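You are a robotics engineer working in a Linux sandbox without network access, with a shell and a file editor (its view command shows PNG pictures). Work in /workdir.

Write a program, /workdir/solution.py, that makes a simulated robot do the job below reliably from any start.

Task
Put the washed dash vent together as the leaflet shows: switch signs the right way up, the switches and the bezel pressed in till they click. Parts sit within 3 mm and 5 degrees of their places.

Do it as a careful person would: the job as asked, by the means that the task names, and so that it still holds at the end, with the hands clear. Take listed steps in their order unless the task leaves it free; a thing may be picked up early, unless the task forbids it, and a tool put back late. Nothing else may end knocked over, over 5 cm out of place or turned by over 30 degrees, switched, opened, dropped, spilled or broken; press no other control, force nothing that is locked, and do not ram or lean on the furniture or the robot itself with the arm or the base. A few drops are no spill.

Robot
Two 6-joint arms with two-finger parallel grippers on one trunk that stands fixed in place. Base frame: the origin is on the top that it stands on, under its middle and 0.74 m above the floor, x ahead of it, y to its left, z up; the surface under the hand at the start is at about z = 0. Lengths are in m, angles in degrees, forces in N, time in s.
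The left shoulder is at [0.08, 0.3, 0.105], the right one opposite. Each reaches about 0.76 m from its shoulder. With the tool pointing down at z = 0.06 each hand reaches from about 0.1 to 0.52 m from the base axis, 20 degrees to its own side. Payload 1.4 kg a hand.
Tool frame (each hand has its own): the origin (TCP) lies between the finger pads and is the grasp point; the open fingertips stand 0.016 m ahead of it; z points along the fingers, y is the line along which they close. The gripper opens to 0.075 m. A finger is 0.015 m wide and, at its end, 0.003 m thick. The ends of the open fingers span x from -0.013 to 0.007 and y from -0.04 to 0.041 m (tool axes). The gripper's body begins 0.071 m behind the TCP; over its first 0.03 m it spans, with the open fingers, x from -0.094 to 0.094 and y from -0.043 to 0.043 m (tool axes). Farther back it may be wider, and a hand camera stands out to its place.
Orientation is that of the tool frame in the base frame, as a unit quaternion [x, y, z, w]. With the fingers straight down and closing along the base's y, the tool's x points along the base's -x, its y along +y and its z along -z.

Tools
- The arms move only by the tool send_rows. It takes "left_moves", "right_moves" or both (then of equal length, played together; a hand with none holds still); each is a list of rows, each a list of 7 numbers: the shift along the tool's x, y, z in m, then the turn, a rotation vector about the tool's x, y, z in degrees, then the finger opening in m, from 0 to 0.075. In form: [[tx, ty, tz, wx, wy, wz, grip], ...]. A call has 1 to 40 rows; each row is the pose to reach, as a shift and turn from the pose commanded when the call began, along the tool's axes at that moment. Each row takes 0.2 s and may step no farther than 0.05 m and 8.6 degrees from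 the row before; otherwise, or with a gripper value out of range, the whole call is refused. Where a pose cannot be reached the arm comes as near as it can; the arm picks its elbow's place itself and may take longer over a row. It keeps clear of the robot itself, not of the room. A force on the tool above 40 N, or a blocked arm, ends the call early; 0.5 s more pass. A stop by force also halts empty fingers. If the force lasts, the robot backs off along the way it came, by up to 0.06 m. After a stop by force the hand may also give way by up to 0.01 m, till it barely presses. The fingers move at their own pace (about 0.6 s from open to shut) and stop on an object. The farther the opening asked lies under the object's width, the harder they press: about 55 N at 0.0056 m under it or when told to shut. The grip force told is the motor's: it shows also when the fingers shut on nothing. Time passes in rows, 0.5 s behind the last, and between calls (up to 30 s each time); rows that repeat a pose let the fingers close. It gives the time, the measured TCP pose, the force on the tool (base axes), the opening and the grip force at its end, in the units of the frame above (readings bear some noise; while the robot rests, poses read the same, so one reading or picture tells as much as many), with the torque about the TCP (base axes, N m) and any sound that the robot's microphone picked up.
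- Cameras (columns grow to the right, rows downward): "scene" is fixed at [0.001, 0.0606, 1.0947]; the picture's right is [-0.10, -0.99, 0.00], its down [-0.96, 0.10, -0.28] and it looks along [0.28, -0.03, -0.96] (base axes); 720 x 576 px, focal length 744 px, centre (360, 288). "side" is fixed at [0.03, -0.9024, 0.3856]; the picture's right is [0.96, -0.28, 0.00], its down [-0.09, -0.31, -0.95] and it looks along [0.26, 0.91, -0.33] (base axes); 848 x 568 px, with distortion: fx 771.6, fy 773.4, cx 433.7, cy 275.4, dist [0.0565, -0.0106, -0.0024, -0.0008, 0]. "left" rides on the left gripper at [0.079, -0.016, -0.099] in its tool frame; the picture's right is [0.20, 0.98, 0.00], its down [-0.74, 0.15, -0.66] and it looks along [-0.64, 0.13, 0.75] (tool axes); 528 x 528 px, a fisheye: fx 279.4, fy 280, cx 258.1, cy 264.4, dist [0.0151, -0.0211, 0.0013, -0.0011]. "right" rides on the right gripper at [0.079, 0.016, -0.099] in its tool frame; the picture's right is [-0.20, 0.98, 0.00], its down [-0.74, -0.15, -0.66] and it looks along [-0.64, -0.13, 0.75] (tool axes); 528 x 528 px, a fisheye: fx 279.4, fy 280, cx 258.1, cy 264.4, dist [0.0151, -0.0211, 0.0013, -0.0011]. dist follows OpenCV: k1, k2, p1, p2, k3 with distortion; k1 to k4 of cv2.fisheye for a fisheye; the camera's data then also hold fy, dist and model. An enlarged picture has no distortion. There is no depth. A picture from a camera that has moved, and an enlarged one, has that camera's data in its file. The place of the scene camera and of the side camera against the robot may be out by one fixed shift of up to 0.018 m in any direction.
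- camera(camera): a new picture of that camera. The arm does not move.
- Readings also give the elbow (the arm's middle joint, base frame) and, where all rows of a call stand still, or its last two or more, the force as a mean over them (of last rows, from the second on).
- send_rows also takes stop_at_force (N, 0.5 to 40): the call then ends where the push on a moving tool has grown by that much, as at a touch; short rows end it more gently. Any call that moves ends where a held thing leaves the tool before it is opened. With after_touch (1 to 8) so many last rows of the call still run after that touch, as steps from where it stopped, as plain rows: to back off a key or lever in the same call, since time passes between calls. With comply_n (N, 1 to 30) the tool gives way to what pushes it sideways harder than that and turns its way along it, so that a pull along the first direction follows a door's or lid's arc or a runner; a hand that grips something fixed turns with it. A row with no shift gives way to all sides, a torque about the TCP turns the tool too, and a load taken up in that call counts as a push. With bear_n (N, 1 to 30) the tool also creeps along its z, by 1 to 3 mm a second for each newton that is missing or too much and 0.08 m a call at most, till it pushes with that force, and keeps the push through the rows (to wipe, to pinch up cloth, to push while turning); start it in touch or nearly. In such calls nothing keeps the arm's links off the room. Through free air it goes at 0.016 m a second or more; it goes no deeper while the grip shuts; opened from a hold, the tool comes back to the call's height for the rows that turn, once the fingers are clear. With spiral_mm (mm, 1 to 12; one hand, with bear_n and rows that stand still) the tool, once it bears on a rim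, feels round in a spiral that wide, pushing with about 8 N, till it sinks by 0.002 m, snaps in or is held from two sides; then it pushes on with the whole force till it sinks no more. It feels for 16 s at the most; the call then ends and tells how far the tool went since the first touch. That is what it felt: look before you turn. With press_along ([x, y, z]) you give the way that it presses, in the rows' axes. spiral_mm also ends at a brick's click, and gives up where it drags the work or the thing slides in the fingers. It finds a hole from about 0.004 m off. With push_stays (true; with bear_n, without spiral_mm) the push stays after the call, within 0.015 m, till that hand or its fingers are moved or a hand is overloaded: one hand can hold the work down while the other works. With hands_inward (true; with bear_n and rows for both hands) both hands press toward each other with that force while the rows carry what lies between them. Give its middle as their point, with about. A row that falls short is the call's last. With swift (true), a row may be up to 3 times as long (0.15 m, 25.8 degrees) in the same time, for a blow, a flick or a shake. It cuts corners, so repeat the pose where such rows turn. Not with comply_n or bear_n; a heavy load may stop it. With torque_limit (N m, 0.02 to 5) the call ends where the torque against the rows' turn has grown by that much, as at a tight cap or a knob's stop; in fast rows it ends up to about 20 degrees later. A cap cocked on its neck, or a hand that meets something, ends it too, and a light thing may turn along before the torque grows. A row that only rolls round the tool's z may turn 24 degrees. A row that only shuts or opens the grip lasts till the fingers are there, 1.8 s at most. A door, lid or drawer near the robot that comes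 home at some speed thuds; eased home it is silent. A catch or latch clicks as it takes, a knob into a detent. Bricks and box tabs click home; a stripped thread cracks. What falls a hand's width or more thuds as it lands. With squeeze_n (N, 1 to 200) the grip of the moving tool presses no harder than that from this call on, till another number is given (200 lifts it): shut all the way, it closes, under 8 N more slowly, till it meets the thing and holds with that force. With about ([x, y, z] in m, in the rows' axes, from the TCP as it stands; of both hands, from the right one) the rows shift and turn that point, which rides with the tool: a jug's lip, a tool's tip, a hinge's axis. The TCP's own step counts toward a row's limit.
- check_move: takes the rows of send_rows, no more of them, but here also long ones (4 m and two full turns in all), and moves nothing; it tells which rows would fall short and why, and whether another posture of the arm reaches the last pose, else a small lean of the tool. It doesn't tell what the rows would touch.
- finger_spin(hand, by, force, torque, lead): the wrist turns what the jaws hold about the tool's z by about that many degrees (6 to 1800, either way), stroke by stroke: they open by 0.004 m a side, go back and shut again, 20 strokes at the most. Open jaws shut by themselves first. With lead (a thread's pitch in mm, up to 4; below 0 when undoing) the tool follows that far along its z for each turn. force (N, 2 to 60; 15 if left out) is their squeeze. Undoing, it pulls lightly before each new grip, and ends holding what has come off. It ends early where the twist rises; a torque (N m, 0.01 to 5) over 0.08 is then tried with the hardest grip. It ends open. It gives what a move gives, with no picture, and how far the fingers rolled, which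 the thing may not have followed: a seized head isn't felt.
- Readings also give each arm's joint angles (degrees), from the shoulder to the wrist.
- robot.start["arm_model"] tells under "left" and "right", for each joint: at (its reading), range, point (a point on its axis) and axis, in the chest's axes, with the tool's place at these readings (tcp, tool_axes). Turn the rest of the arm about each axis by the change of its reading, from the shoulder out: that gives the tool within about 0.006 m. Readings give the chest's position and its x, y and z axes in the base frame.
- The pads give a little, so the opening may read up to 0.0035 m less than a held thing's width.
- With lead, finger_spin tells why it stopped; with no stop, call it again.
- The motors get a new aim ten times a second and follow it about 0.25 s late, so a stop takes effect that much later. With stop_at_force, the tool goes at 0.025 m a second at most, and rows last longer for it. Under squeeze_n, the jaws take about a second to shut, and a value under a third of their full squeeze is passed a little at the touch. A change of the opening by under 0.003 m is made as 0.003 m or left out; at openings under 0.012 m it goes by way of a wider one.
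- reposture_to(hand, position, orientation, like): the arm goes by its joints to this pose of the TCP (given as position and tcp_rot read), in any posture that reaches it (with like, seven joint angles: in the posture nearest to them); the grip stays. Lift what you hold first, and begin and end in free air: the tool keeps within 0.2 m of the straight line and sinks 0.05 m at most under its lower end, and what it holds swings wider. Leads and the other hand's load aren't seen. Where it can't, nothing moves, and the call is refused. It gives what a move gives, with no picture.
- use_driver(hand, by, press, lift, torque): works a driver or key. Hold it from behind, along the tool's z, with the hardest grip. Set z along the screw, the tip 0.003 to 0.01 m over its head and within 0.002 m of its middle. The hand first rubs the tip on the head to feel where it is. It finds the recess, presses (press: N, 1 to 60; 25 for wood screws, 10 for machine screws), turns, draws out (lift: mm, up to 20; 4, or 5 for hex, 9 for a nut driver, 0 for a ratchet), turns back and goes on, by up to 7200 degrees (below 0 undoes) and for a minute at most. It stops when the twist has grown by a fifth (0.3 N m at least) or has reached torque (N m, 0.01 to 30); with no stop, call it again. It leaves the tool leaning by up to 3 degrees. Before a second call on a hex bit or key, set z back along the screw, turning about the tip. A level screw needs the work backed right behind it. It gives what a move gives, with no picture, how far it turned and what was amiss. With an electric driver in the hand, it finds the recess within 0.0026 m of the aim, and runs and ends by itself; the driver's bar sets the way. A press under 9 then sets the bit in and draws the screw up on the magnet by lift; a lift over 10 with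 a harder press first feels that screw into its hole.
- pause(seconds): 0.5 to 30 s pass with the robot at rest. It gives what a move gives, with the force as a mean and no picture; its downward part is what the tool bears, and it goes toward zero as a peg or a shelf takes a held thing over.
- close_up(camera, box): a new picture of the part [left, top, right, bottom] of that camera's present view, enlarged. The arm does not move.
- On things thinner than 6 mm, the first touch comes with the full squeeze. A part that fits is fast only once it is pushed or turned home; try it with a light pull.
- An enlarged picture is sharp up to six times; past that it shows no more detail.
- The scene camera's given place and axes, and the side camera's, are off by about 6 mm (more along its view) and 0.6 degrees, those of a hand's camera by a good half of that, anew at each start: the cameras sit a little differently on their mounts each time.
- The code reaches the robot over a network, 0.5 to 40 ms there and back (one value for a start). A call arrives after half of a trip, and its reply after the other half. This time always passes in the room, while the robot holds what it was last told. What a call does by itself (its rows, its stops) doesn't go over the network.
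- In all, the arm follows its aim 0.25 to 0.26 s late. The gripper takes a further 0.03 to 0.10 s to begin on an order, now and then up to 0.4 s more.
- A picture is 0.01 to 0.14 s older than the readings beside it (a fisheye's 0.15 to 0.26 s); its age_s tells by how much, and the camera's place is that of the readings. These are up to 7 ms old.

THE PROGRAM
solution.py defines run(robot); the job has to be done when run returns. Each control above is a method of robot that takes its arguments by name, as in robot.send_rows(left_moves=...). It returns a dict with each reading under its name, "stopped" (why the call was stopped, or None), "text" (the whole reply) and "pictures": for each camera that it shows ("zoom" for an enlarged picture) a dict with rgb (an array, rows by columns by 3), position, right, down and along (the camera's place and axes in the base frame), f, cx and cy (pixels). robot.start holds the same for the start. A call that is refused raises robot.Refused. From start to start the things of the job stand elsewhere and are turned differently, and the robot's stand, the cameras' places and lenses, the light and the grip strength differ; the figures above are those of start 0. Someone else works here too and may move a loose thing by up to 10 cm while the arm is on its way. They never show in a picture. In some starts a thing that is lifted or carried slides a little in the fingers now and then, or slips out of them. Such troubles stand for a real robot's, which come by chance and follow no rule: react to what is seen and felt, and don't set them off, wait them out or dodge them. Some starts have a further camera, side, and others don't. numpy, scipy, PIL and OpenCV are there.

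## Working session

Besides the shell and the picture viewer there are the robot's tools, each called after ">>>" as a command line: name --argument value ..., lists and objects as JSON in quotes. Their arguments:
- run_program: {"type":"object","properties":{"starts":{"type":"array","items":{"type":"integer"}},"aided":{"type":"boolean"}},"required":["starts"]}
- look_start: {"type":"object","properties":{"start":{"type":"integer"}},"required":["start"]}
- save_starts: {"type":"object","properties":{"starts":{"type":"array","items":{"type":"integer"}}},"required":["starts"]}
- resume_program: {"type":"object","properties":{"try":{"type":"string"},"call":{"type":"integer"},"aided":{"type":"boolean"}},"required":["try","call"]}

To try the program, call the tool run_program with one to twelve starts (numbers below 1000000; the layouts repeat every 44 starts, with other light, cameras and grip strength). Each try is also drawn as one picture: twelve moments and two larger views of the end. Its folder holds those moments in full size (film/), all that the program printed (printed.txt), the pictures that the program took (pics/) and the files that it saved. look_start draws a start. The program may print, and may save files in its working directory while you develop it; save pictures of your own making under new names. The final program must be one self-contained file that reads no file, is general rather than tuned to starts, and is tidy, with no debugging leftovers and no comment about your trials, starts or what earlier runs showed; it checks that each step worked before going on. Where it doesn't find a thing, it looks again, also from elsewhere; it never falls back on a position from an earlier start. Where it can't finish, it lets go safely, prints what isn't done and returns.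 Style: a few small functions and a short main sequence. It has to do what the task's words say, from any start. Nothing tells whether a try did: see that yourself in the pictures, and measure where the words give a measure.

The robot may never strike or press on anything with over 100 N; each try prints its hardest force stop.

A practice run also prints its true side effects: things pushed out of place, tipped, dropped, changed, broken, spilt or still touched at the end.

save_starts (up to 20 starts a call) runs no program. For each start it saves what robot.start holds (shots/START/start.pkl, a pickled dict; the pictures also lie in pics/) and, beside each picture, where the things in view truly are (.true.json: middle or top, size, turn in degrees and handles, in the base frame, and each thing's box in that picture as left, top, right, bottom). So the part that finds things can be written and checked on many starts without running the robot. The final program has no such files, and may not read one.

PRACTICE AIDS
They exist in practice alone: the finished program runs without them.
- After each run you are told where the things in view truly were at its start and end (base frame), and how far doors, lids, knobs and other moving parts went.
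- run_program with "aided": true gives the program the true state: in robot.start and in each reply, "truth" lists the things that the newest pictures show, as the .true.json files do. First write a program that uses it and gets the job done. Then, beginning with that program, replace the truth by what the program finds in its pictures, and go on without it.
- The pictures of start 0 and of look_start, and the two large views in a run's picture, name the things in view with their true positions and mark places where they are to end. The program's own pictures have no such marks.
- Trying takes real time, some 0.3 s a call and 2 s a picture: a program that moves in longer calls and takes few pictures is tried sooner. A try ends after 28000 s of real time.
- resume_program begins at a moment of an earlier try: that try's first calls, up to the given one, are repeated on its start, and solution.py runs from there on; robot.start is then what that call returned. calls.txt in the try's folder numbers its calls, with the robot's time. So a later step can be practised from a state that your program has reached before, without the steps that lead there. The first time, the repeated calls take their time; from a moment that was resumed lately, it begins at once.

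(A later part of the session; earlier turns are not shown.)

```bash
cd /workdir && sed -n 1,450p solution.py
```

```text
"""Assembles the dash vent as its leaflet shows.

Lengths are in mm and angles in degrees; a pose is a 4 x 4 matrix. Parts are found by fitting their
edges in pictures. The hand cameras guide every grasp and every placing, and check each result.
"""
import contextlib
import functools
import itertools

import cv2
import numpy as np
from numpy.linalg import inv, norm
from scipy.spatial import ConvexHull
from scipy.spatial.transform import Rotation


# ---------------------------------------------------------------- poses

def pose(origin=(0, 0, 0), axes=np.eye(3)):
    result = np.zeros(np.broadcast_shapes(np.shape(origin)[:-1], np.shape(axes)[:-2]) + (4, 4))
    result[..., :3, :3], result[..., :3, 3], result[..., 3, 3] = axes, origin, 1
    return result


def rotation(vectors):
    """The matrices of rotation vectors."""
    return Rotation.from_rotvec(np.radians(vectors).reshape(-1, 3)).as_matrix().reshape(np.shape(vectors) + (3,))


def shift(x=0.0, y=0.0, z=0.0):
    return pose((x, y, z))


def turn(x=0.0, y=0.0, z=0.0):
    return pose(axes=rotation((x, y, z)))


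def yaws(angles):
    """Turns about z."""
    return pose(axes=rotation(np.outer(angles, (0, 0, 1))))


def twist(steps):
    """The poses of shifts with rotation vectors."""
    steps = np.asarray(steps, float)
    return pose(steps[..., :3], rotation(steps[..., 3:]))


def gap(start, end):
    """The shift and rotation vector from one pose to another, in the axes of the first."""
    step = inv(start) @ end
    turned = Rotation.from_matrix(step[..., :3, :3].reshape(-1, 3, 3)).as_rotvec(degrees=True)
    return np.concatenate([step[..., :3, 3], turned.reshape(step.shape[:-2] + (3,))], axis=-1)


def place(frame, points):
    """Where points of a frame lie; with many frames, all the points for each of them."""
    origin = frame[:3, 3] if frame.ndim == 2 else frame[..., None, :3, 3]
    return np.asarray(points, float) @ np.swapaxes(frame[..., :3, :3], -1, -2) + origin


def upright(frame):
    """A pose, set level on the table."""
    return shift(*frame[:2, 3]) @ turn(z=np.degrees(np.arctan2(frame[1, 0], frame[0, 0])))


def unit(vectors):
    return vectors / (norm(vectors, axis=-1, keepdims=True) + 1e-12)


def carry(frame):
    """The matrix that tells a small shift and turn in the axes of this pose."""
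    back = frame[:3, :3].T
    lever = np.radians(np.cross(np.eye(3), frame[:3, 3])).T
    return np.block([[back, back @ lever], [np.zeros((3, 3)), back]])


def spread(*sizes):
    """The covariance of independent errors of these sizes."""
    return np.diag(np.square(np.array(sizes, float)))


def told_in(frame, doubt):
    """The covariance of a small shift and turn, told in the axes of this pose."""
    return carry(frame) @ doubt @ carry(frame).T


# ---------------------------------------------------------------- shapes

class Block:
    """A convex solid."""

    def __init__(self, corners):
        hull = ConvexHull(corners)
        self.corners = hull.points[hull.vertices]
        self.planes = np.unique(hull.equations.round(5), axis=0)
        self.edges, self.rings = [], []
        for face, (simplex, others) in enumerate(zip(hull.simplices, hull.neighbors)):
            for skipped, other in enumerate(others):
                one, two = hull.equations[face, :3], hull.equations[other, :3]
                if other > face and one @ two < 0.9999:
                    self.edges.append((*hull.points[np.delete(simplex, skipped)], one, two))

    def depth(self, points):
        return -(points @ self.planes[:, :3].T + self.planes[:, 3]).max(axis=1)

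    def hides(self, points, eye):
        start = points @ self.planes[:, :3].T + self.planes[:, 3] + 0.05
        slope = (eye - points) @ self.planes[:, :3].T + 1e-9
        crossing = -start / slope
        enter = np.where(slope < 0, crossing, 0).max(axis=1)
        return np.maximum(enter, 0) < np.where(slope > 0, crossing, 1).min(axis=1)


class Plate:
    """A flat top with holes, seen from above. Outlines are lists of (x, y)."""

    def __init__(self, outline, holes, top, bottom):
        self.top, self.bottom, self.low = top, bottom, np.min(outline, axis=0) - 1
        self.corners = np.array([(x, y, z) for x, y in outline for z in (top, bottom)])
        self.solid = np.zeros(self.cell(np.max(outline, axis=0) + 1)[::-1], np.uint8)
        self.rings = [np.c_[ring, np.full(len(ring), top)] for ring in [outline] + holes]
        self.edges, up = [], np.array([0, 0, 1.0])
        for number, ring in enumerate([outline] + holes):
            cv2.fillPoly(self.solid, [self.cell(np.array(ring))], 1 if number == 0 else 2)
            self.edges += [(np.r_[a, top], np.r_[b, top], up, up) for a, b in zip(ring, np.roll(ring, -1, axis=0))]

    def cell(self, points):
        return np.round((points - self.low) * 4).astype(np.int32)

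    def under(self, points):
        """What lies under each point: 0 nothing, 1 the plate, 2 a hole in it."""
        column, row = np.clip(self.cell(points[:, :2]), 0, np.array(self.solid.shape[::-1]) - 1).T
        return self.solid[row, column]

    def depth(self, points):
        return np.full(len(points), -np.inf)

    def pierced(self, points):
        """Whether any of the points lies well inside it."""
        solid = np.all([self.under(points + corner) == 1 for corner in box(4, 4, 0)], axis=0)
        return (solid & (points[:, 2] < self.top - 3)).any()

    def hides(self, points, eye):
        part = (self.top - points[:, 2]) / (eye[2] - points[:, 2] + 1e-9)
        crossed = self.under(points + part[:, None] * (eye - points))
        return (points[:, 2] < self.top - 0.05) & ((crossed == 1) | (crossed == 0) & (self.under(points) > 0))


class Shape:
    """Solids, with points spaced along their edges."""

    def __init__(self, *solids, spacing=1.0):
        self.solids, rows = solids, []
        self.corners = np.vstack([solid.corners for solid in solids])
        for solid in solids:
            for start, end, one, two in solid.edges:
                count = max(1, round(norm(end - start) / spacing))
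                points = start + np.outer((np.arange(count) + 0.5) / count, end - start)
                for other in solids:
                    if other is not solid:
                        points = points[other.depth(points) < -0.02]
                rows += [np.r_[point, unit(end - start), one, two] for point in points]
        self.points, self.along, self.one, self.two = np.hsplit(np.array(rows).reshape(-1, 12), 4)
        self.sharp = (self.one * self.two).sum(axis=1) < 0.6
        self.sharp |= (self.one == self.two).all(axis=1)

    def hides(self, points, eye):
        return np.any([solid.hides(points, eye) for solid in self.solids], axis=0)

    def showing(self, eye):
        """Which edge points show from that place."""
        sight = unit(eye - self.points)
        one, two = (sight * self.one).sum(axis=1) > 0.02, (sight * self.two).sum(axis=1) > 0.02
        seen = np.flatnonzero((one ^ two) | (one & two & self.sharp))
        return seen[~self.hides(self.points[seen], eye)]


def box(x, y, z):
    """Corners of a box; a side is given by its two ends or, about zero, by its length."""
    return np.array(list(itertools.product(*[(-s / 2, s / 2) if np.isscalar(s) else s for s in (x, y, z)])), float)


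def around(points, margin):
    """The corners of a box that holds these points with a margin."""
    return box(*zip(points.min(axis=0) - margin, points.max(axis=0) + margin))


def oblong(x, y, size_x, size_y, radius=0.0):
    arc = np.radians(np.linspace(0, 90, 5 if radius else 1))
    ring = []
    for quarter, (sign_x, sign_y) in enumerate(((1, 1), (-1, 1), (-1, -1), (1, -1))):
        middle = np.array([x + sign_x * (size_x / 2 - radius), y + sign_y * (size_y / 2 - radius)])
        ring += [middle + radius * np.array([np.cos(a), np.sin(a)]) for a in arc + quarter * np.pi / 2]
    return ring


def circle(x, y, radius, sides=12):
    return [np.array([x + radius * np.cos(a), y + radius * np.sin(a)]) for a in np.arange(sides) * 2 * np.pi / sides]


def notched(x, y, size_x, size_y, notches_x, depth_x, notches_y, depth_y, width):
    """An oblong with notches that run out along x (at the given y) and along y (at the given x)."""
    ring = []
    for sign in (1, -1):
        for half, other, notches, depth, order in ((size_x / 2, size_y / 2, notches_x, depth_x, 1),
                                                   (size_y / 2, size_x / 2, notches_y, depth_y, -1)):
            side = [(half, -other)]
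            for at in notches:
                side += [(half, at - width / 2), (half + depth, at - width / 2),
                         (half + depth, at + width / 2), (half, at + width / 2)]
            ring += [np.array([x, y]) + sign * np.array((a, b) if order == 1 else (-b, a)) for a, b in side]
    return ring


# ---------------------------------------------------------------- the vent
# The work frame lies on the table under the housing's middle, with y along the housing.

TOP, RACK_TOP = 68.0, 12.0


def unseen(corners):
    block = Block(corners)
    block.edges = []
    return block


def housing_top():
    holes = [oblong(x, 0, 18, 22) for x in (-27, 0, 27)]
    for side in (1, -1):
        holes += [notched(0, side * 67, 76, 86, (-19, 19), 8, (-23, 0, 23), 7, 4.6),
                  notched(0, side * 131, 34, 11, (), 0, (0,), 5, 5.6),
                  circle(36, side * 131, 3.35), circle(-36, side * 131, 3.35)]
    return Plate(oblong(0, 0, 100, 294, 6), holes, TOP, 0)


def racks():
    pockets = [oblong(165, y, 19, 23) for y in (-327, -275, -223)] + [oblong(115, y, 26, 10.4) for y in (-300, -250)]
    return [Plate(oblong(60, 275, 210, 116, 3), [oblong(x, 275, 5.4, 85.2) for x in (44, 108)], RACK_TOP, 0),
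            Plate(oblong(69.8, -275, 244.4, 160, 3), pockets, RACK_TOP, 0)]


HOUSING = Shape(housing_top(), spacing=1.5)
RACKS = Shape(*racks(), spacing=2)
FIXTURES = Shape(*HOUSING.solids, *RACKS.solids, Plate(oblong(0, 0, 116, 339.6, 2), [], 7, 0),
                 unseen(box(99, 293, (0, TOP - 0.3))), unseen(box(50, 335, (0, 27))), spacing=2)

SURROUNDS = Shape(*HOUSING.solids, *RACKS.solids, unseen(box(116, 340, (0, 7))), unseen(box((500, 540), 1800, (0, 1000))),
                  *(unseen(box(50, (side * 147, side * 168), (0, 27))) for side in (1, -1)))
TRUNK = Shape(unseen(box((-300, -10), 44, (0, 1000))),
              *(unseen([(x, y, z) for x, y in circle(*ring) for z in (0, top)])
                for *ring, top in ((0, 0, 52, 50), (0, 0, 40, 110), (60, 300, 40, 150), (60, -300, 40, 150))),
              *(unseen(box((24, 96), (y - 100, y + 100), (0, 2))) for y in (300, -300)))
LEAFLET = Shape(Plate(oblong(150, 0, 300, 423), [], 0, -3), spacing=4)
LEANING = turn(y=-60)
LEAFLET_STAND = Shape(*(unseen(box((x - 3, 200), 425, (0, 12 + min(x + 10, 150) * 1.74))) for x in range(0, 150, 10)))


def bevelled(x, y, low, high, bevel):
    sizes = np.array([x, y, high - low]) - 2 * bevel * (1 - np.eye(3))
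    return Block(np.vstack([box(*size) for size in sizes]) + (0, 0, (low + high) / 2))


def vane(length, height, span, *knob):
    """A vane along x, with its origin on the middle of its upper edge and a tab at each end."""
    return Shape(bevelled(length, 4, -height, 0, 0.9), Block(box(span, 3.6, (13 - height, 21 - height))), *knob)


def drum(sides, *sizes):
    """A round body along y, from the radius and the length of each of its steps."""
    return Block([(x, y, z) for radius, length in sizes for y in (-length / 2, length / 2) for x, z in circle(0, 0, radius, sides)])


def bezel():
    holes = [oblong(0, 0, 79.6, 27.5)]
    for side in (1, -1):
        holes += [oblong(0, side * 67, 73.4, 87.9), oblong(0, side * 131, 30.2, 12.6)]
    return Shape(Plate(oblong(0, 0, 110, 302, 8), holes, 0, -17), spacing=2)


def switch(*sign):
    """A switch, with its origin on its cap and x up its sign. Each outline of the sign is given by its left half."""
    outlines = [half + [(x, -y) for x, y in half[::-1] if y] for half in sign]
    return Shape(Block(np.vstack([box(24, 26, (-12, -1.5)), box(22, 24, (-12, 0))])), Block(box(17.2, 21.2, (-28, -11))),
                 *(Plate(outline, [], 0.05, 0) for outline in outlines), spacing=0.8)


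SHORT_VANE = vane(73.6, 23, 90)
LONG_VANE = vane(83.6, 25, 98)
SLIDER_VANE = Shape(bevelled(21.6, 8, -7.5, 6.5, 1.1), *LONG_VANE.solids)
WHEEL = Shape(drum(24, (14.9, 7.4), (14.1, 9)), drum(12, (2.4, 18.4)), spacing=0.8)
HAZARD = switch([(8.3, 0), (-7.35, 9.5)], [(2.95, 0), (-4.8, 5.1)])
DEMISTER = switch([(7.4, 5.85), (-2.45, 9.4), (-2.45, 4.45), (2.9, 4.45), (2.9, 2.45), (-2.45, 2.45), (-2.45, 1), (2.9, 1)],
                  [(-3.1, 1), (-8.1, 1)])
LOCK = switch([(8, 0), (7.3, 2), (5.3, 3.5), (2.6, 4.05), (1.7, 4.05), (1.7, 6.2), (-7.75, 6.2)],
              [(6.5, 0), (5.9, 1.3), (4.3, 2.25), (1.7, 2.5)])
BEZEL = bezel()


# ---------------------------------------------------------------- the hand, in its tool frame

PINCH = 11.0    # parts are gripped this far ahead of the TCP, 5 mm short of the fingertips


def fingers(opening):
    """Both fingers, as blocks between sections (z, x from, x to, inner face, outer face)."""
    sections = (16, -4.8, 6.1, 0, 2.9), (-11.4, -25.5, 6.3, 0, 7.5), (-50, -61.7, 8, 3.2, 22.1)
    return [np.vstack([box((x0, x1), side * (opening / 2 + np.array([inner, outer])), (z, z))
                       for z, x0, x1, inner, outer in pair]) for side in (1, -1) for pair in zip(sections, sections[1:])]


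def palm(opening, front=-50):
    return box((-94, 14), 2 * max(45, opening / 2 + 28), (-95, front))


def hand_body(opening):
    """The fingers' roots, their slide, its motor, the camera and the camera's stalk."""
    roots = np.vstack([box((-62, 8), opening + 45, (-50, -50)), box((-94, 12), opening + 56, (-71, -62))])
    return [roots, palm(opening, -71), box((-76, -12), 62, (-175, -95)), box((74, 106), 66, (-126, -95)), box((-12, 80), 40, (-135, -108))]


@functools.cache
def hand_shape(opening):
    return Shape(*map(unseen, fingers(opening) + [palm(opening)]))


@functools.cache
def hand_points(opening):
    """Points along the edges of the fingers, and of the rest of the hand."""
    return [np.vstack([np.vstack([corners, Shape(Block(corners), spacing=spacing).points]) for corners in blocks])
            for blocks, spacing in ((fingers(opening), 6), (hand_body(opening), 25))]


# ---------------------------------------------------------------- the kinds of parts

GRIP = np.dtype([("pose", float, (4, 4)), ("width", float), ("price", float), ("seats", bool), ("floor", bool)])
FROM_ABOVE, ALL_ROUND = range(-50, 51, 10), range(0, 360, 10)
FROM_BOTH_FACES = [*range(-40, 41, 10), *range(140, 221, 10)]
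ONE_WAY, EITHER_WAY, EVERY_WAY, ACROSS = yaws([0]), yaws((0, 180)), yaws(ALL_ROUND), turn(z=90)


def grips(at, across, width, pitches, short=0.0, price=0.0, seats=False, floor=False):
    """Poses of the tool that close along a part's axis, on a point or that far short of it.

    Some can seat the part, and some need the fingertips on the floor.
    """
    axis = {"x": turn(z=90), "y": np.eye(4), "z": turn(x=90)}[across]
    return np.array([(shift(*at) @ axis @ turn(y=180 + pitch) @ turn(z=flip) @ shift(z=-PINCH - short), width, price, seats, floor)
                     for pitch in pitches for flip in (0, 180)], GRIP)


def resting(shape, tilt):
    """The pose of a shape that lies on the table, so tilted, with its middle over the origin."""
    corners = place(tilt, shape.corners)
    return shift(*-(corners.max(axis=0) + corners.min(axis=0))[:2] / 2, -corners[:, 2].min()) @ tilt


class Kind:
    """What is known of a kind of part.

    tint bounds its first solid's colour against the table's: brightness, red over green, green over blue.
    tilts are the ways it can lie, of which the first so many are steady, and homes its places in the racks.
    twins are the turns that leave it as it is, and guises those that leave its outline so.
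    travel is how far it goes down from the mouth of its place; push is the opening of the fingers that press it home.
    """

    def __init__(self, name, shape, tint, tilts, steady, homes, grip_sets, travel, twins=EITHER_WAY, guises=ONE_WAY, push=None):
        self.name, self.shape, self.tint, self.homes = name, shape, np.array(tint), homes
        self.travel, self.twins, self.guises, self.push = travel, np.array(twins), guises, push
        self.rests, self.grips = np.array([resting(shape, tilt) for tilt in tilts]), np.concatenate(grip_sets)
        self.steady = (self.rests[:steady, None] @ self.twins[:2]).reshape(-1, 4, 4)
        self.radius = norm(shape.corners[:, :2], axis=1).max()
        self.yaws, self.leeway = yaws(np.arange(0, 360, min(10, 250 / self.radius))), max(16, self.radius / 3.2)
        self.fitting = {}

    def matches(self, tints):
        return ((tints > self.tint[0]) & (tints < self.tint[1])).all(axis=-1)

    def twin(self, frame, like):
        """That twin of a pose which is turned most like another pose."""
        twins = frame @ self.twins
        return twins[norm(gap(like, twins)[:, 3:], axis=1).argmin()]


def vane_kind(name, shape, tint, lying, homes, length, height, travel, *grip_sets):
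    """A vane can also be taken near an end, by its faces or its edges, or by a tab with the hand leaning over the blade."""
    for end in (1, -1):
        tab = grips((end * (length / 2 + 8.2), 0, 17 - height), "z", 8, FROM_BOTH_FACES, 3, 4, floor=True)
        grip_sets += (tab[(end * tab["pose"][:, 0, 0] < 0) & (end * tab["pose"][:, 0, 2] > -0.2)],
                      grips((end * 28, 0, -height / 2), "z", height, FROM_BOTH_FACES, 3, 0.5, floor=True),
                      grips((end * 28, 0, -5.5), "y", 4, FROM_ABOVE, price=1.5))
    return Kind(name, shape, tint, [turn(x=lying), turn()], 1, [shift(*home) @ ACROSS for home in homes], grip_sets, travel)


def switch_kind(name, shape, tint, pocket):
    tilts = [turn(), turn(x=76), turn(x=-76), turn(y=76), turn(y=-76), turn(x=180)]
    grip_sets = [grips((0, 0, -4.5), "y", 26, FROM_ABOVE, seats=True), grips((0, 0, -5.5), "y", 26, range(60, 301, 10)),
                 grips((0, 0, -5.5), "x", 24, ALL_ROUND), grips((0, 0, -22), "x", 17.2, range(130, 231, 10), price=0.5)]
    return Kind(name, shape, tint, tilts, 6, [shift(165, pocket, 30)], grip_sets, 15, ONE_WAY, yaws((0, 90, 180, 270)), push=0)


DARK, PALE = ((-1.9, -0.12, -0.14), (-0.6, 0.12, 0.1)), ((-0.5, -0.07, -0.1), (0.6, 0.07, 0.07))
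BLADE_GRIPS = grips((0, 0, -5.5), "y", 4, FROM_ABOVE, seats=True)
SHORT = vane_kind("short vane", SHORT_VANE, DARK, 90, [(x, -275, 27) for x in (-30, 2, 34, 66)], 73.6, 23, 35.2, BLADE_GRIPS)
LONG = vane_kind("long vane", LONG_VANE, PALE, 90, [(x, 275, 29) for x in (-20, 12, 76, 140)], 83.6, 25, 7.5, BLADE_GRIPS)
SLIDER = vane_kind("slider vane", SLIDER_VANE, ((-1.1, -0.7, -0.9), (0.1, -0.12, -0.25)), 83, [(x, 275, 29) for x in (44, 108)], 83.6, 25, 7.5,
                   grips((0, 0, 0), "y", 8, FROM_ABOVE, seats=True), grips((0, 0, -9.25), "z", 31.5, FROM_BOTH_FACES, 2, 1, floor=True))
THUMBWHEEL = Kind("thumbwheel", WHEEL, PALE, [turn(), turn(x=64), turn(x=90)], 1, [shift(115, y, 19) for y in (-300, -250)],
                  [grips((0, 0, 0), "y", 9, ALL_ROUND, 9.5, seats=True), grips((0, 0, 0), "x", 28, ALL_ROUND, price=1)], 21,
                  [turn(y=roll) @ way for roll in ALL_ROUND for way in EITHER_WAY])
HAZARD_SWITCH = switch_kind("hazard switch", HAZARD, ((-1.5, 0.75, -0.4), (-0.1, 1.9, 0.08)), -275)
DEMISTER_SWITCH = switch_kind("demister switch", DEMISTER, ((-1.1, 0.1, 0.66), (0, 0.42, 2.4)), -327)
LOCK_SWITCH = switch_kind("lock switch", LOCK, DARK, -223)
FRONT = Kind("bezel", BEZEL, ((-1.3, 0.3, 0), (-0.1, 0.8, 0.45)), [turn()], 1, [],
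             [grips((x, 0, 0), "y", 46, range(-30, 31, 10), seats=True) for x in (-11.5, 11.5)], 9.5, push=36)
KINDS = {FRONT: 1, SLIDER: 2, HAZARD_SWITCH: 1, DEMISTER_SWITCH: 1, SHORT: 4, LOCK_SWITCH: 1, LONG: 4, THUMBWHEEL: 2}


class Part:
    """A part and where it was last seen. It is sighted once it is known which way it lies, and seated once it is home."""

    def __init__(self, kind, frame):
        self.kind, self.shape, self.frame, self.score = kind, kind.shape, frame, 0.0
        self.sighted, self.seated, self.tries = False, False, 0

    def corners(self):
        return place(self.frame, self.shape.corners)

    def middle(self):
        return self.corners().mean(axis=0)

    def holds(self, point):
        """Whether a point lies in the part, or nearly."""
        return any(solid.depth(place(inv(self.frame), [point]))[0] > -5 for solid in self.shape.solids)

    def at_home(self):
        return any(norm((self.frame - home)[:3, 3]) < 3 for home in self.kind.homes)

    def on_housing(self):
        return (abs(self.middle()[:2]) < (50, 147)).all()

    def is_near(self, frame, distance, angle):
        off = gap(self.kind.twin(frame, self.frame), self.frame)
        return norm(off[:3]) < distance and norm(off[3:]) < angle

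    def move(self, frame):
        self.frame = self.kind.twin(frame, self.frame)


# ---------------------------------------------------------------- pictures and edge fitting
```

```bash
cd /workdir && sed -n 450,980p solution.py
```

```text
# ---------------------------------------------------------------- pictures and edge fitting

ROUGH = 0.12    # how far a shape's edges may lie from the true ones


class Picture:
    """A picture with its lens. pose is the camera's, as the robot tells it."""

    def __init__(self, data):
        self.rgb = np.ascontiguousarray(data["rgb"][:, :, :3])
        self.pose = pose(np.array(data["position"]) * 1000, Rotation.from_matrix(
            np.array([data["right"], data["down"], data["along"]]).T).as_matrix())
        self.focal = np.array([data["f"], data.get("fy", data["f"])])
        self.centre = np.array([data["cx"], data["cy"]]) - 0.5
        self.size = np.array(self.rgb.shape[1::-1])
        self.fisheye = list(data["dist"]) if data.get("model") == "fisheye" else None
        self.tones = cv2.GaussianBlur(self.rgb.astype(np.float32) + 25, (0, 0), 0.7)
        self.blocked, self.maps = np.zeros(self.rgb.shape[:2], np.uint8), {}

    def project(self, points):
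        """Pixels of points that are given in the camera's frame."""
        across, depth = points[..., :2], points[..., 2:]
        if self.fisheye is None:
            return self.centre + self.focal * across / np.maximum(depth, 1.0)
        radius = norm(across, axis=-1, keepdims=True) + 1e-9
        angle = np.arctan2(radius, depth)
        bent = angle * (1 + sum(k * angle ** (2 * i + 2) for i, k in enumerate(self.fisheye)))
        return self.centre + self.focal * across * bent / radius

    def inside(self, pixels, margin=3):
        within = ((pixels > margin) & (pixels < self.size - 1 - margin)).all(axis=-1)
        if self.fisheye is not None:
            within &= norm(pixels - self.centre, axis=-1) < self.focal[0] * 1.05
        column, row = np.moveaxis(np.clip(pixels, 0, self.size - 1).astype(int), -1, 0)
        return within & (self.blocked[row, column] == 0)

    def block(self, corners, margin):
        """Marks the pixels that a convex body hides; its corners are in the camera's frame, the margin in mm."""
        parts = np.linspace(0, 1, 6)[:, None, None, None]
        points = (corners[:, None] * parts + corners[None] * (1 - parts)).reshape(-1, 3)
        outline = cv2.convexHull(np.clip(self.project(points), -5000, 5000).round().astype(np.int32))
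        cv2.fillConvexPoly(self.blocked, outline, 1)
        cv2.polylines(self.blocked, [outline], True, 1, int(2 * margin * self.focal[0] / norm(corners.mean(axis=0))) + 3)

    def sample(self, pixels, image=None):
        pixels = pixels.astype(np.float32)
        return cv2.remap(self.tones if image is None else image, pixels[..., 0], pixels[..., 1],
                         cv2.INTER_LINEAR, borderMode=cv2.BORDER_REPLICATE)

    def edges_of(self, shape, frame, others=(), most=500):
        """Those edge points of a shape that show, with their pixels and the normals there.

        frame is the shape's pose in the camera's frame; others are (shape, frame) that may hide it.
        """
        seen = shape.showing(inv(frame)[:3, 3])
        points = place(frame, shape.points[seen])
        pixels = self.project(points)
        along = self.project(points + shape.along[seen] @ frame[:3, :3].T * 0.1) - pixels
        keep = self.inside(pixels) & (points[:, 2] > 10) & (norm(along, axis=1) > 0.02 * self.focal[0] / norm(points, axis=1))
        for other, other_frame in others:
            back = inv(other_frame)
            keep[keep] = ~other.hides(place(back, points[keep]), back[:3, 3])
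        keep = np.flatnonzero(keep)
        keep = keep[np.linspace(0, len(keep) - 1, min(most, len(keep))).astype(int)]
        return seen[keep], pixels[keep], unit(along[keep])[:, ::-1] * (1, -1)

    def crossings(self, pixels, normals, reach):
        """Offsets and strengths (0 to 1) of the picture's edges along each normal."""
        steps = np.arange(-reach - 2, reach + 3)
        line = pixels[:, None] + steps[None, :, None] * normals[:, None]
        beside = (normals[:, ::-1] * (1, -1))[:, None] * 1.2
        tones = self.sample(line) + self.sample(line + beside) + self.sample(line - beside)
        slope = norm(tones[:, 2:] - tones[:, :-2], axis=2) / 2
        before, here, after = slope[:, :-2], slope[:, 1:-1], slope[:, 2:]
        peak = (here > before) & (here >= after)
        offsets = steps[2:-2] + 0.5 * (before - after) / np.where(peak, before - 2 * here + after, -1)
        contrast = here / norm(tones[:, 2:-2], axis=2)
        return offsets, np.where(peak, contrast ** 2 / (contrast ** 2 + 0.015 ** 2), 0)


def enlarged(robot, camera, wide, points):
    """A new picture of that part of a camera's view which holds these points of its frame."""
    pixels = np.clip(wide.project(points), 0, wide.size)
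    share = np.clip(((pixels.max(axis=0) - pixels.min(axis=0)) / wide.size).max(), 1 / 6, 0.62 if wide.fisheye else 1)
    size = share * wide.size
    corner = np.clip((pixels.max(axis=0) + pixels.min(axis=0) - size) / 2, 0, wide.size - size)
    return Picture(robot.close_up(camera=camera, box=[int(v) for v in (*corner, *(corner + size))])["pictures"]["zoom"])


class Fit:
    """A shape's pose in the camera's frame and how sure it is.

    support is the share of its edges that were found; least is that share in the worst direction.
    """

    def __init__(self, frame, support=0.0, least=0.0, count=0, knowledge=np.zeros((6, 6))):
        self.frame, self.support, self.least, self.count, self.knowledge = frame, support, least, count, knowledge
        self.score = (support + least) / 2 * min(1, count / 50)


def best(finds):
    return max(finds, key=lambda find: find.score)


def level_doubt(back, *sizes):
    """A guess's doubt with these sizes along the axes of the work frame, which the camera sees at back."""
    return lambda guess: told_in(pose(axes=(inv(back) @ guess)[:3, :3]), spread(*sizes))


def fit_edges(picture, shape, guess, doubt, others=(), reaches=(8, 4, 2), start=None):
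    """Moves a shape from its guessed pose until its edges lie on those of the picture.

    doubt is the covariance of the guess, as shifts and turns in the shape's axes, or a function that gives it.
    """
    prior, frame = inv(doubt(guess) if callable(doubt) else doubt), guess if start is None else start
    for reach in reaches:
        seen, pixels, normals = picture.edges_of(shape, frame, others)
        if len(seen) < 12:
            return Fit(frame)
        offsets, strengths = picture.crossings(pixels, normals, reach + 1)
        nudged = picture.project(place(frame @ twist(0.01 * np.eye(6)), shape.points[seen]))
        moved = ((nudged - pixels) * normals).sum(axis=2).T / 0.01
        off, step = gap(guess, frame), np.zeros(6)
        rough = ROUGH * picture.focal[0] / norm(place(frame, shape.points[seen]), axis=1).mean()
        for width in np.hypot(np.geomspace(reach * 0.6, max(reach * 0.2, 0.6), 6), rough):
            errors = offsets - (moved @ step)[:, None]
            votes = strengths * np.exp(-0.5 * (errors / width) ** 2)
            chosen = np.arange(len(votes)), votes.argmax(axis=1)
            weights = votes[chosen] / (width ** 2 * max(1.0, len(seen) / 25))
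            knowledge = moved.T @ (moved * weights[:, None])
            step += np.linalg.solve(knowledge + prior, moved.T @ (weights * errors[chosen]) - prior @ (off + step))
        frame = frame @ twist(step)
    found = (strengths * np.exp(-0.5 * errors ** 2 / (1 + rough ** 2))).max(axis=1)
    shares = np.linalg.eigvals(np.linalg.solve(normals.T @ normals + np.eye(2), normals.T @ (normals * found[:, None])))
    return Fit(frame, found.mean(), shares.real.min(), len(seen), knowledge)


def edge_maps(picture, scale):
    """For eight directions, how strong an edge of the shrunk picture is at or beside each pixel."""
    if scale not in picture.maps:
        small = cv2.resize(np.log(picture.tones), None, fx=1 / scale, fy=1 / scale, interpolation=cv2.INTER_AREA)
        across, down = (cv2.Sobel(small, cv2.CV_32F, *order) / 8 for order in ((1, 0), (0, 1)))
        whole = (across ** 2 + down ** 2).mean(axis=2) + 1e-9
        maps = []
        for angle in np.arange(8) * np.pi / 8:
            part = ((across * np.cos(angle) + down * np.sin(angle)) ** 2).mean(axis=2)
            strength = (part / whole) ** 3 * part / (part + 0.02 ** 2)
            maps.append(cv2.GaussianBlur(strength, (0, 0), 0.8) - 0.5 * cv2.GaussianBlur(strength, (0, 0), 4))
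        picture.maps[scale] = np.array(maps, np.float32)
    return picture.maps[scale]


def slide_over(picture, shape, guess, reach, others, scale):
    """Slides a shape's edges over the picture by up to reach pixels; gives the best (score, pose) pairs."""
    seen, pixels, normals = picture.edges_of(shape, guess, others, most=160)
    if len(seen) < 12:
        return []
    span = int(np.ceil(reach / scale))
    maps = np.pad(edge_maps(picture, scale), ((0, 0), (span + 1, span + 1), (span + 1, span + 1)))
    directions = np.round(np.arctan2(normals[:, 1], normals[:, 0]) / np.pi * 8).astype(int) % 8
    scores = sum(maps[direction, row + 1:row + 2 * span + 2, column + 1:column + 2 * span + 2] for direction, (column, row)
                 in zip(directions, np.round((pixels + 0.5) / scale - 0.5).astype(int))) / len(seen)
    rows, columns = np.nonzero(scores == cv2.dilate(scores, np.ones((5, 5))))
    middle, found = place(guess, shape.points[seen].mean(axis=0)), []
    slope = np.array([picture.project(middle + step) - picture.project(middle) for step in np.eye(3)[:2]]).T
    for peak in np.argsort(-scores[rows, columns])[:3]:
        moved = np.linalg.solve(slope, (np.array([columns[peak], rows[peak]]) - span) * scale)
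        found.append((scores[rows[peak], columns[peak]], shift(*moved) @ guess))
    return found


def search_edges(picture, shape, guesses, reach, doubt, others=(), scale=3, tries=4, possible=None):
    """The best fit of a shape near any of the guessed poses, which may be off by reach pixels."""
    found = [(score, frame, guess) for guess in guesses
             for score, frame in slide_over(picture, shape, guess, reach, others, scale)]
    found.sort(key=lambda item: -item[0])
    fits = [fit_edges(picture, shape, guess, doubt, others, (3 * scale, 2 * scale, 3, 2), frame) for _, frame, guess in found[:tries]]
    return best([*filter(possible, fits), Fit(guesses[0])])


def search_widely(picture, shape, guess, doubt, others):
    """The best fit of a shape among many poses that are drawn with this covariance, round the best one so far."""
    fit, chance = Fit(guess), np.random.default_rng(0)
    for share in (2, 0.5, 1):
        guesses = fit.frame @ twist(chance.multivariate_normal(np.zeros(6), share * doubt, 120))
        fit = best([fit, search_edges(picture, shape, guesses, 24, spread(30, 30, 20, 6, 6, 6), others, 2, 12)])
        if fit.support > 0.78:
            break
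    return fit


# ---------------------------------------------------------------- kinematics

class Chain:
    """An arm: a swing about the upright, three joints that bend it in a plane, and a wrist of two.

    Its methods take one posture or many. Points and axes are kept as they lie with all joints at zero.
    """

    def __init__(self, model, chest):
        self.used = [i for i, (low, high) in enumerate(model["range"]) if high > low]
        at, self.limits, points, axes = (np.array(model[key], float)[self.used] for key in ("at", "range", "point", "axis"))
        self.points, self.axes = place(chest, points * 1000), unit(axes @ chest[:3, :3].T)
        links = self.links(-at)
        self.tool = links[5] @ chest @ pose(np.array(model["tcp"]) * 1000, rotation(
            Rotation.from_matrix(np.array(model["tool_axes"]).T).as_rotvec(degrees=True)))
        self.points, self.axes = self.hinges(links)
        self.points[4], self.axes = self.points[5], self.axes.round()
        self.points[:, 1] = self.points[0, 1]

    def links(self, joints):
        """How each link has moved from where it is with all joints at zero."""
        turned = rotation(joints[..., None] * self.axes)
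        links = pose(self.points - (turned @ self.points[..., None])[..., 0], turned)
        for i in range(1, 6):
            links[..., i, :, :] = links[..., i - 1, :, :] @ links[..., i, :, :]
        return links

    def hinges(self, links):
        """A point on each joint's axis, and that axis."""
        points, axes = ((links[..., :3, :3] @ vectors[..., None])[..., 0] for vectors in (self.points, self.axes))
        return points + links[..., :3, 3], axes

    def forward(self, joints):
        return self.links(joints)[..., 5, :, :] @ self.tool

    def solve(self, goals):
        """The joint angles for poses of the tool; where one is too far, the elbow is beyond its end."""
        last = goals @ inv(self.tool)
        wrist = last[..., :3, :3] @ self.points[5] + last[..., :3, 3] - self.points[0]
        swing = np.degrees(np.arctan2(wrist[..., 1], wrist[..., 0]))
        rest, side = rotation(swing[..., None] * (0, 0, -1)) @ last[..., :3, :3], self.axes[4, 0]
        pitch = np.arctan2(side * rest[..., 0, 1], side * rest[..., 2, 1])
        shoulder, upper, fore, hand = np.diff(self.points[:5] @ (1j, 0, 1))
        reach = wrist[..., 2] + 1j * norm(wrist[..., :2], axis=-1) - shoulder - hand * np.exp(1j * pitch)
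        cosine = (abs(reach) ** 2 - abs(upper) ** 2 - abs(fore) ** 2) / (2 * abs(upper * fore))
        elbow = np.where(cosine < 0.99, np.arccos(np.clip(cosine, -1, 1)) - np.angle(fore / upper), -1)
        lean = np.angle(reach / (upper + fore * np.exp(1j * elbow)))
        joints = np.degrees([np.radians(swing) * self.axes[0, 2], lean, elbow, pitch - lean - elbow,
                             np.arccos(np.clip(rest[..., 1, 1], -1, 1)),
                             np.arctan2(side * rest[..., 1, 0], -side * rest[..., 1, 2])])
        return (np.moveaxis(joints, 0, -1) + 180) % 360 - 180

    def room(self, joints):
        """How far the joints are from their ends."""
        return np.minimum(joints - self.limits[:, 0], self.limits[:, 1] - joints).min(axis=-1)

    def loads(self, joints):
        """The torque of the arm's own weight on each joint, in N m."""
        links = self.links(joints)
        points, axes = self.hinges(links)
        hand = (links[..., 5, :, :] @ self.tool @ (0, 0, -110, 1))[..., :3]
        centres = np.stack([points[..., 1:3, :].mean(axis=-2), points[..., 2:4, :].mean(axis=-2), points[..., 4, :], hand], axis=-2)
        levers = np.cross(centres[..., None, :, :] - points[..., None, :], axes[..., None, :])[..., 2]
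        return (levers * (np.array([1, 2, 3, 5]) >= np.arange(6)[:, None])) @ (1.5, 1.0, 0.5, 0.9) * 0.00981


# ---------------------------------------------------------------- an arm

BAND = np.array([0.33, 0.65, 0.68, 0.45, 0.33, 0.42])       # how far friction lets each joint rest from its aim
SHAKE = np.array([0.6, 1.0, -1.1, 0.8, 0.5, 0.8])           # a swing that frees each joint
PLAY = np.array([0.35, 0.1, 0.1, 0.1, 0.2, 0.2])            # the share of that lag that the link adds to its motor's
LOCAL = np.array([0.15, 0.12, 0.15, 0.2, 0.2, 0.25])        # joint errors that hold only near one posture
FIRST_DOUBT = spread(15, 15, 4, 0.6, 0.6, 1, 2, 2, 2, 0.4, 0.4, 0.4, 1, 1, 1, 2, 2, 2.5, 0.01, 0.1, 0.15, 0.3, 0.3, 0.01, *LOCAL)
BALLS = np.array([55, 45, 45, 60, 40, 40, 45, 40, 45, 45, 75, 35, 25, 35])


class Setback(Exception):
    """A step did not come out as it should."""


class Arm:
    """One arm. It learns how its true poses in the work frame differ from its readings.

    errors holds the base's and the tool's offsets, the joints' offsets, their give under weight, and local errors.
    """

    def __init__(self, robot, side):
        start = robot.start
        self.robot, self.side, self.sign = robot, side, 1 if side == "left" else -1
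        self.load, self.hold, self.play = None, None, 0.0     # the part in hand, its grip, and how far that may be off
        self.mounted, self.clicked, self.shunned = 0.0, False, []
        self.chain = Chain(start["arm_model"][side],
                           pose(np.array(start["chest position"]) * 1000, np.array(start["chest axes"]).T))
        self.read(start)
        self.aim, self.grip, self.base = self.joints.copy(), 75.0, np.eye(4)
        self.wide = Picture(start["pictures"][side])
        self.mount = inv(self.chain.forward(self.joints)) @ self.wide.pose
        self.mount[:3, 3] = 79, np.copysign(16.3, self.mount[1, 3]), -99.8
        self.errors = np.r_[np.zeros(18), 0, 0.05, 0.1, 0.8, 0.6, 0, np.zeros(6)]
        self.doubt = FIRST_DOUBT.copy()

    def read(self, reply):
        joints = np.array(reply[self.side + "_joint angles"])[self.chain.used]
        told = pose(np.array(reply[self.side + "_position"]) * 1000,
                    Rotation.from_quat(reply[self.side + "_tcp_rot"]).as_matrix())
        tool = self.chain.forward(joints)
        slopes = gap(tool, self.chain.forward(joints + 0.01 * np.eye(6))) / 0.01
        self.joints = joints + np.linalg.solve(slopes @ slopes.T + 1.5 * np.eye(6), slopes @ gap(tool, told))
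        self.opening, self.reply = reply[self.side + "_opening"] * 1000, reply
        self.clicked |= any(sound in str(reply.get("heard")) for sound in ("snap", "click"))
        self.force = np.array(reply.get(self.side + "_mean force", reply[self.side + "_ft_force"]))

    def bend(self, joints, errors):
        return errors[..., 12:18] + errors[..., 18:24] * self.chain.loads(joints) + errors[..., 24:]

    def tool_at(self, joints, errors=None):
        errors = self.errors if errors is None else errors
        chain = self.chain.forward(joints + self.bend(joints, errors))
        return twist(errors[..., :6]) @ self.base @ chain @ twist(errors[..., 6:12])

    def tool(self, errors=None):
        return self.tool_at(self.joints - PLAY * np.clip(self.aim - self.joints, -2 * BAND, 2 * BAND), errors)

    def eye(self):
        return self.tool() @ self.mount

    def solve(self, goals):
        """The joint readings at which the tool truly has these poses."""
        joints = self.chain.solve(inv(self.stand()) @ goals @ inv(twist(self.errors[6:12])))
        return joints - self.bend(joints - self.bend(joints, self.errors), self.errors)

    def stand(self):
        """The base's pose in the work frame."""
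        return twist(self.errors[:6]) @ self.base

    def shoulder(self):
        return place(self.stand(), self.chain.points[0])

    def balls(self, joints):
        """Centres of balls that cover the arm and its hand, of the sizes in BALLS."""
        shoulder, elbow, bend, wrist = np.moveaxis(self.chain.hinges(self.chain.links(joints))[0][..., 1:5, :], -2, 0)
        motor = (self.chain.links(joints)[..., 3, :, :] @ np.r_[self.chain.points[4] - (45, 0, 0), 1])[..., :3]
        bones = np.stack([*np.linspace(shoulder, elbow, 4), *np.linspace(elbow, bend, 4)[1:], wrist, motor], axis=-2)
        hand = place(self.tool_at(joints), [(-45, 0, -125), (-40, 0, -65), (-10, 0, -10), (40, 0, -120), (90, 0, -110)])
        return np.concatenate([place(self.stand(), bones), hand], axis=-2)

    def eye_slopes(self):
        """How the work frame, as the camera sees it, moves with each of the errors."""
        nudged = self.tool(self.errors + 0.01 * np.eye(len(self.errors))) @ self.mount
        return gap(inv(self.eye()), inv(nudged)).T / 0.01

    def doubt_at(self, frame):
        """The covariance of where the camera should see a pose of the work frame."""
        slopes = carry(frame) @ self.eye_slopes()
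        return slopes @ self.doubt @ slopes.T

    def learn(self, fit):
        """Takes in a fit of the fixtures."""
        slopes = self.eye_slopes()
        self.doubt = inv(inv(self.doubt) + slopes.T @ fit.knowledge @ slopes)
        self.errors = self.errors + self.doubt @ slopes.T @ fit.knowledge @ gap(inv(self.eye()), fit.frame)

    def look(self, points=None, masked=True):
        """A picture of the hand's camera: the whole view, or enlarged round these points of the work frame."""
        if points is None:
            picture = Picture(self.robot.camera(camera=self.side)["pictures"][self.side])
        else:
            picture = enlarged(self.robot, self.side, self.wide, place(inv(self.eye()), points))
        for corners in fingers(self.opening) + [palm(self.opening)] if masked else ():
            picture.block(place(inv(self.mount), corners), 0.8)
        return picture

    def find_mount(self):
        """Finds where the camera sits on the hand, from where it sees the fingers."""
        outline = Shape(*map(Block, fingers(self.opening)))
        outline.sharp[:] = False
        outline.one[outline.points[:, 2] < -49] = outline.two[outline.points[:, 2] < -49] = 0
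        picture = self.look(place(self.tool(), box(10, self.opening + 30, (-40, 25))), masked=False)
        guesses = [shift(z=nearer) @ inv(self.mount) for nearer in range(-16, 17, 4)]
        fit = search_edges(picture, outline, guesses, 70, told_in(inv(self.mount), spread(8, 8, 8, 0.3, 0.3, 0.3)), scale=2, tries=8)
        if fit.support > max(self.mounted, 0.55):
            self.mount, self.mounted = inv(fit.frame), fit.support

    def rows(self, path):
        steps = gap(self.chain.forward(self.aim), self.chain.forward(np.array(path))) / (1000, 1000, 1000, 1, 1, 1)
        return [[*step, self.grip / 1000] for step in steps.tolist()]

    def meets_body(self, joints):
        """Whether the robot would stop short of a posture to keep clear of itself."""
        rows = np.array(self.rows(np.linspace(self.aim, joints, 11)[1:]))
        for before, row in zip(rows[:, 3:6], rows[1:, 3:6]):
            row -= 360 * unit(row) * (norm(row - before) > 180)
        text = self.robot.check_move(**{self.side + "_moves": rows.tolist()})["text"]
        return "posture" in text and "other arm" not in text

    def send(self, path, **options):
        """Runs the aim through these joint angles and tells why it stopped, if it did."""
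        before = self.joints
        for first in range(0, len(path), 40):
            piece = path[first:first + 40]
            self.read(self.robot.send_rows(**{self.side + "_moves": self.rows(piece)}, **options))
            self.aim, stopped = np.array(piece[-1]), self.reply["stopped"]
            if stopped and "blocked" in stopped and np.abs(self.aim - self.joints).max() < 1.5:
                self.aim, stopped = self.joints.copy(), None
            if stopped or "out of reach" in self.reply["text"]:
                self.aim = self.joints.copy()
                break
        kept = np.exp(-0.01 - norm(self.joints - before) / 60)
        scale = np.r_[np.ones(24), np.full(6, kept)]
        self.errors, self.doubt = self.errors * scale, self.doubt * np.outer(scale, scale)
        self.doubt[24:, 24:] += np.diag(LOCAL ** 2 * (1 - kept ** 2))
        return stopped

    def spaced(self, stops, longest=42.0):
        """Joint angles that lead through the stops, in steps of the tool of up to that many mm."""
        path = []
        for start, stop in zip(stops, stops[1:]):
            tools = self.chain.forward(np.linspace(start, stop, 7))
            steps = 6 * gap(tools[:-1], tools[1:])
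            count = int(np.maximum(norm(steps[:, :3], axis=1), 5.6 * norm(steps[:, 3:], axis=1)).max() / longest) + 1
            path += list(np.linspace(start, stop, count + 1)[1:])

    def travel(self, stops, longest=42.0):
        path = self.spaced([self.aim, *stops, stops[-1], stops[-1]], longest)
        for piece in np.array_split(path, len(path) // 41 + 1):
            stopped = self.send(piece)
            self.aim = np.clip(self.aim, self.joints - 1.5 * BAND, self.joints + 1.5 * BAND)
            if stopped or np.abs(piece[-1] - self.joints).max() > 5:
                raise Setback(f"the {self.side} arm fell short ({stopped})")

    def set_grip(self, opening, **options):
        self.grip = float(np.clip(opening, 0, 75))
        self.send([self.aim], **options)

    def glide(self, goal, step=6.0, band=BAND):
        """Goes straight to a pose, with each joint's aim ahead by what its friction takes."""
        way = gap(self.tool(), goal)
        count = int(max(norm(way[:3]), 2 * norm(way[3:])) / step) + 1
        path = self.solve(self.tool() @ twist(np.outer(np.arange(1, count + 1) / count, way)))
        if self.chain.room(path).min() < 0.3:
            raise Setback(f"the {self.side} arm is at the end of its reach")
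        path += band * np.clip((path - self.joints) / 0.25, -1, 1)
        if stopped := self.send(self.spaced([self.aim, *path, path[-1]])):
            raise Setback(f"the {self.side} arm was stopped ({stopped})")

    def reach(self, goal, step=6.0):
        """Glides to a pose, and again where it has come to rest off it, then with the lag that each joint has shown."""
        band = BAND
        for _ in range(3):
            self.glide(goal, step, band)
            if norm(gap(goal, self.tool())[:3]) < 2:
                break
            band = np.clip((self.aim - self.joints) * np.sign(self.solve(goal) - self.joints), BAND, 2.2 * BAND)

    def settle(self, goal):
        """Comes to rest at a near pose with a dying swing, which friction can't hold short of it."""
        swing = self.solve(goal) + np.outer(np.r_[np.linspace(1.3, 0.3, 12) * (-1) ** np.arange(12), 0], SHAKE)
        for _ in range(2):
            self.send(self.spaced([self.aim, *swing]))
            self.aim = self.joints.copy()
            if np.abs(gap(goal, self.tool())).max() < 1.5:
                break


# ---------------------------------------------------------------- keeping clear

MARGIN = 14     # a hand on its way stays this far from everything
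LOOSE = 32      # no loose part stands higher than this
PARKED = np.array([-140, 10, 80, 80, 90, 0.0])


class Ground:
    """The height of what stands on the table, in cells of 1 mm."""

    LOW, SIZE = np.array([-450, -900]), np.array([1000, 1800])

    def __init__(self, items):
        self.heights, self.widened = np.zeros(self.SIZE[::-1], np.int16), {}
        solids = [(solid, frame, place(frame, solid.corners)) for shape, frame in items for solid in shape.solids]
        for solid, frame, corners in sorted(solids, key=lambda item: item[2][:, 2].max()):
            rings = [self.cell(place(frame, ring)) for ring in solid.rings] or [cv2.convexHull(self.cell(corners))]
            cv2.fillPoly(self.heights, rings, int(round(corners[:, 2].max())))

    def cell(self, points):
        return np.clip(np.round(points[..., :2] - self.LOW), 0, self.SIZE - 1).astype(np.int32)

    def clearance(self, points, beside):
        """How far each set of points is above all that is within that many mm beside it."""
        if beside not in self.widened:
            disc = cv2.getStructuringElement(cv2.MORPH_ELLIPSE if beside < 15 else cv2.MORPH_RECT, (2 * beside + 1,) * 2)
            self.widened[beside] = cv2.dilate(self.heights, disc)
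        column, row = np.moveaxis(self.cell(points), -1, 0)
        return (points[..., 2] - self.widened[beside][row, column]).min(axis=-1)


def arm_clear(arm, ground, joints):
    """How far the forearm and the wrist keep off the ground."""
    return ground.clearance(arm.balls(joints)[..., 4:9, :], 50) - 50


def apart(balls, other_balls):
    """How far two arms are from each other."""
    return (norm(balls[..., :, None, :] - other_balls[..., None, :, :], axis=-1) - BALLS - BALLS[:, None]).min(axis=(-1, -2))


def bulk(arm):
    """Points of the hand and of what it holds, in the tool's frame."""
    carried = [place(inv(arm.hold["pose"]), arm.load.shape.points[::4])] if arm.load else []
    return np.vstack(hand_points(round(max(arm.opening, arm.grip))) + carried)


def route(arm, other, ground, goal):
    """The shortest free way to a posture, by way of raised postures at either end."""
    points, other_balls = bulk(arm), other.balls(other.joints)

    def margins(joints):
        hand = place(arm.tool_at(joints), points)
        return np.array([arm.chain.room(joints), ground.clearance(hand, MARGIN) - MARGIN, ground.clearance(hand, 2) - MARGIN,
                         hand[..., 2].min(axis=-1) - LOOSE - MARGIN, arm_clear(arm, ground, joints),
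                         apart(arm.balls(joints), other_balls)]).T

    def free(start, end):
        along = margins(np.linspace(start, end, int(np.abs(end - start).max() / 1.5) + 2))
        return (along > np.minimum(along[[0, -1]].min(axis=0), 0) - 1.5).all()

    def raised(joints):
        lifted = arm.solve(pose([(0, 0, z) for z in (25, 50, 90, 140)]) @ arm.tool_at(joints))
        leaned = joints + np.outer((6, 12, 20, 30), (0, -1, 0, 0, 0, 0))
        folded = np.array([(joints[0] - swing, -15, 85, pitch, 90, joints[5]) for swing in (0, 30) for pitch in (40, 70)])
        near, folded = (stops[margins(stops).min(axis=1) > 0] for stops in (np.vstack([lifted, leaned]), folded))
        stops = [[stop] for stop in (*near, *folded) if free(joints, stop)]
        return [[]] + stops + [way + [stop] for way in stops[:3] for stop in folded if free(way[0], stop)]

    if free(arm.joints, goal):
        return [goal]
    ways = [([arm.joints] + first, last[::-1] + [goal]) for first, last in itertools.product(raised(arm.joints), raised(goal))]
    for first, last in sorted(ways, key=lambda way: norm(np.diff(way[0] + way[1], axis=0), axis=1).sum()):
        if free(first[-1], last[0]):
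            return [stop for stop in first[1:] + last for _ in range(2)][:-1]
```

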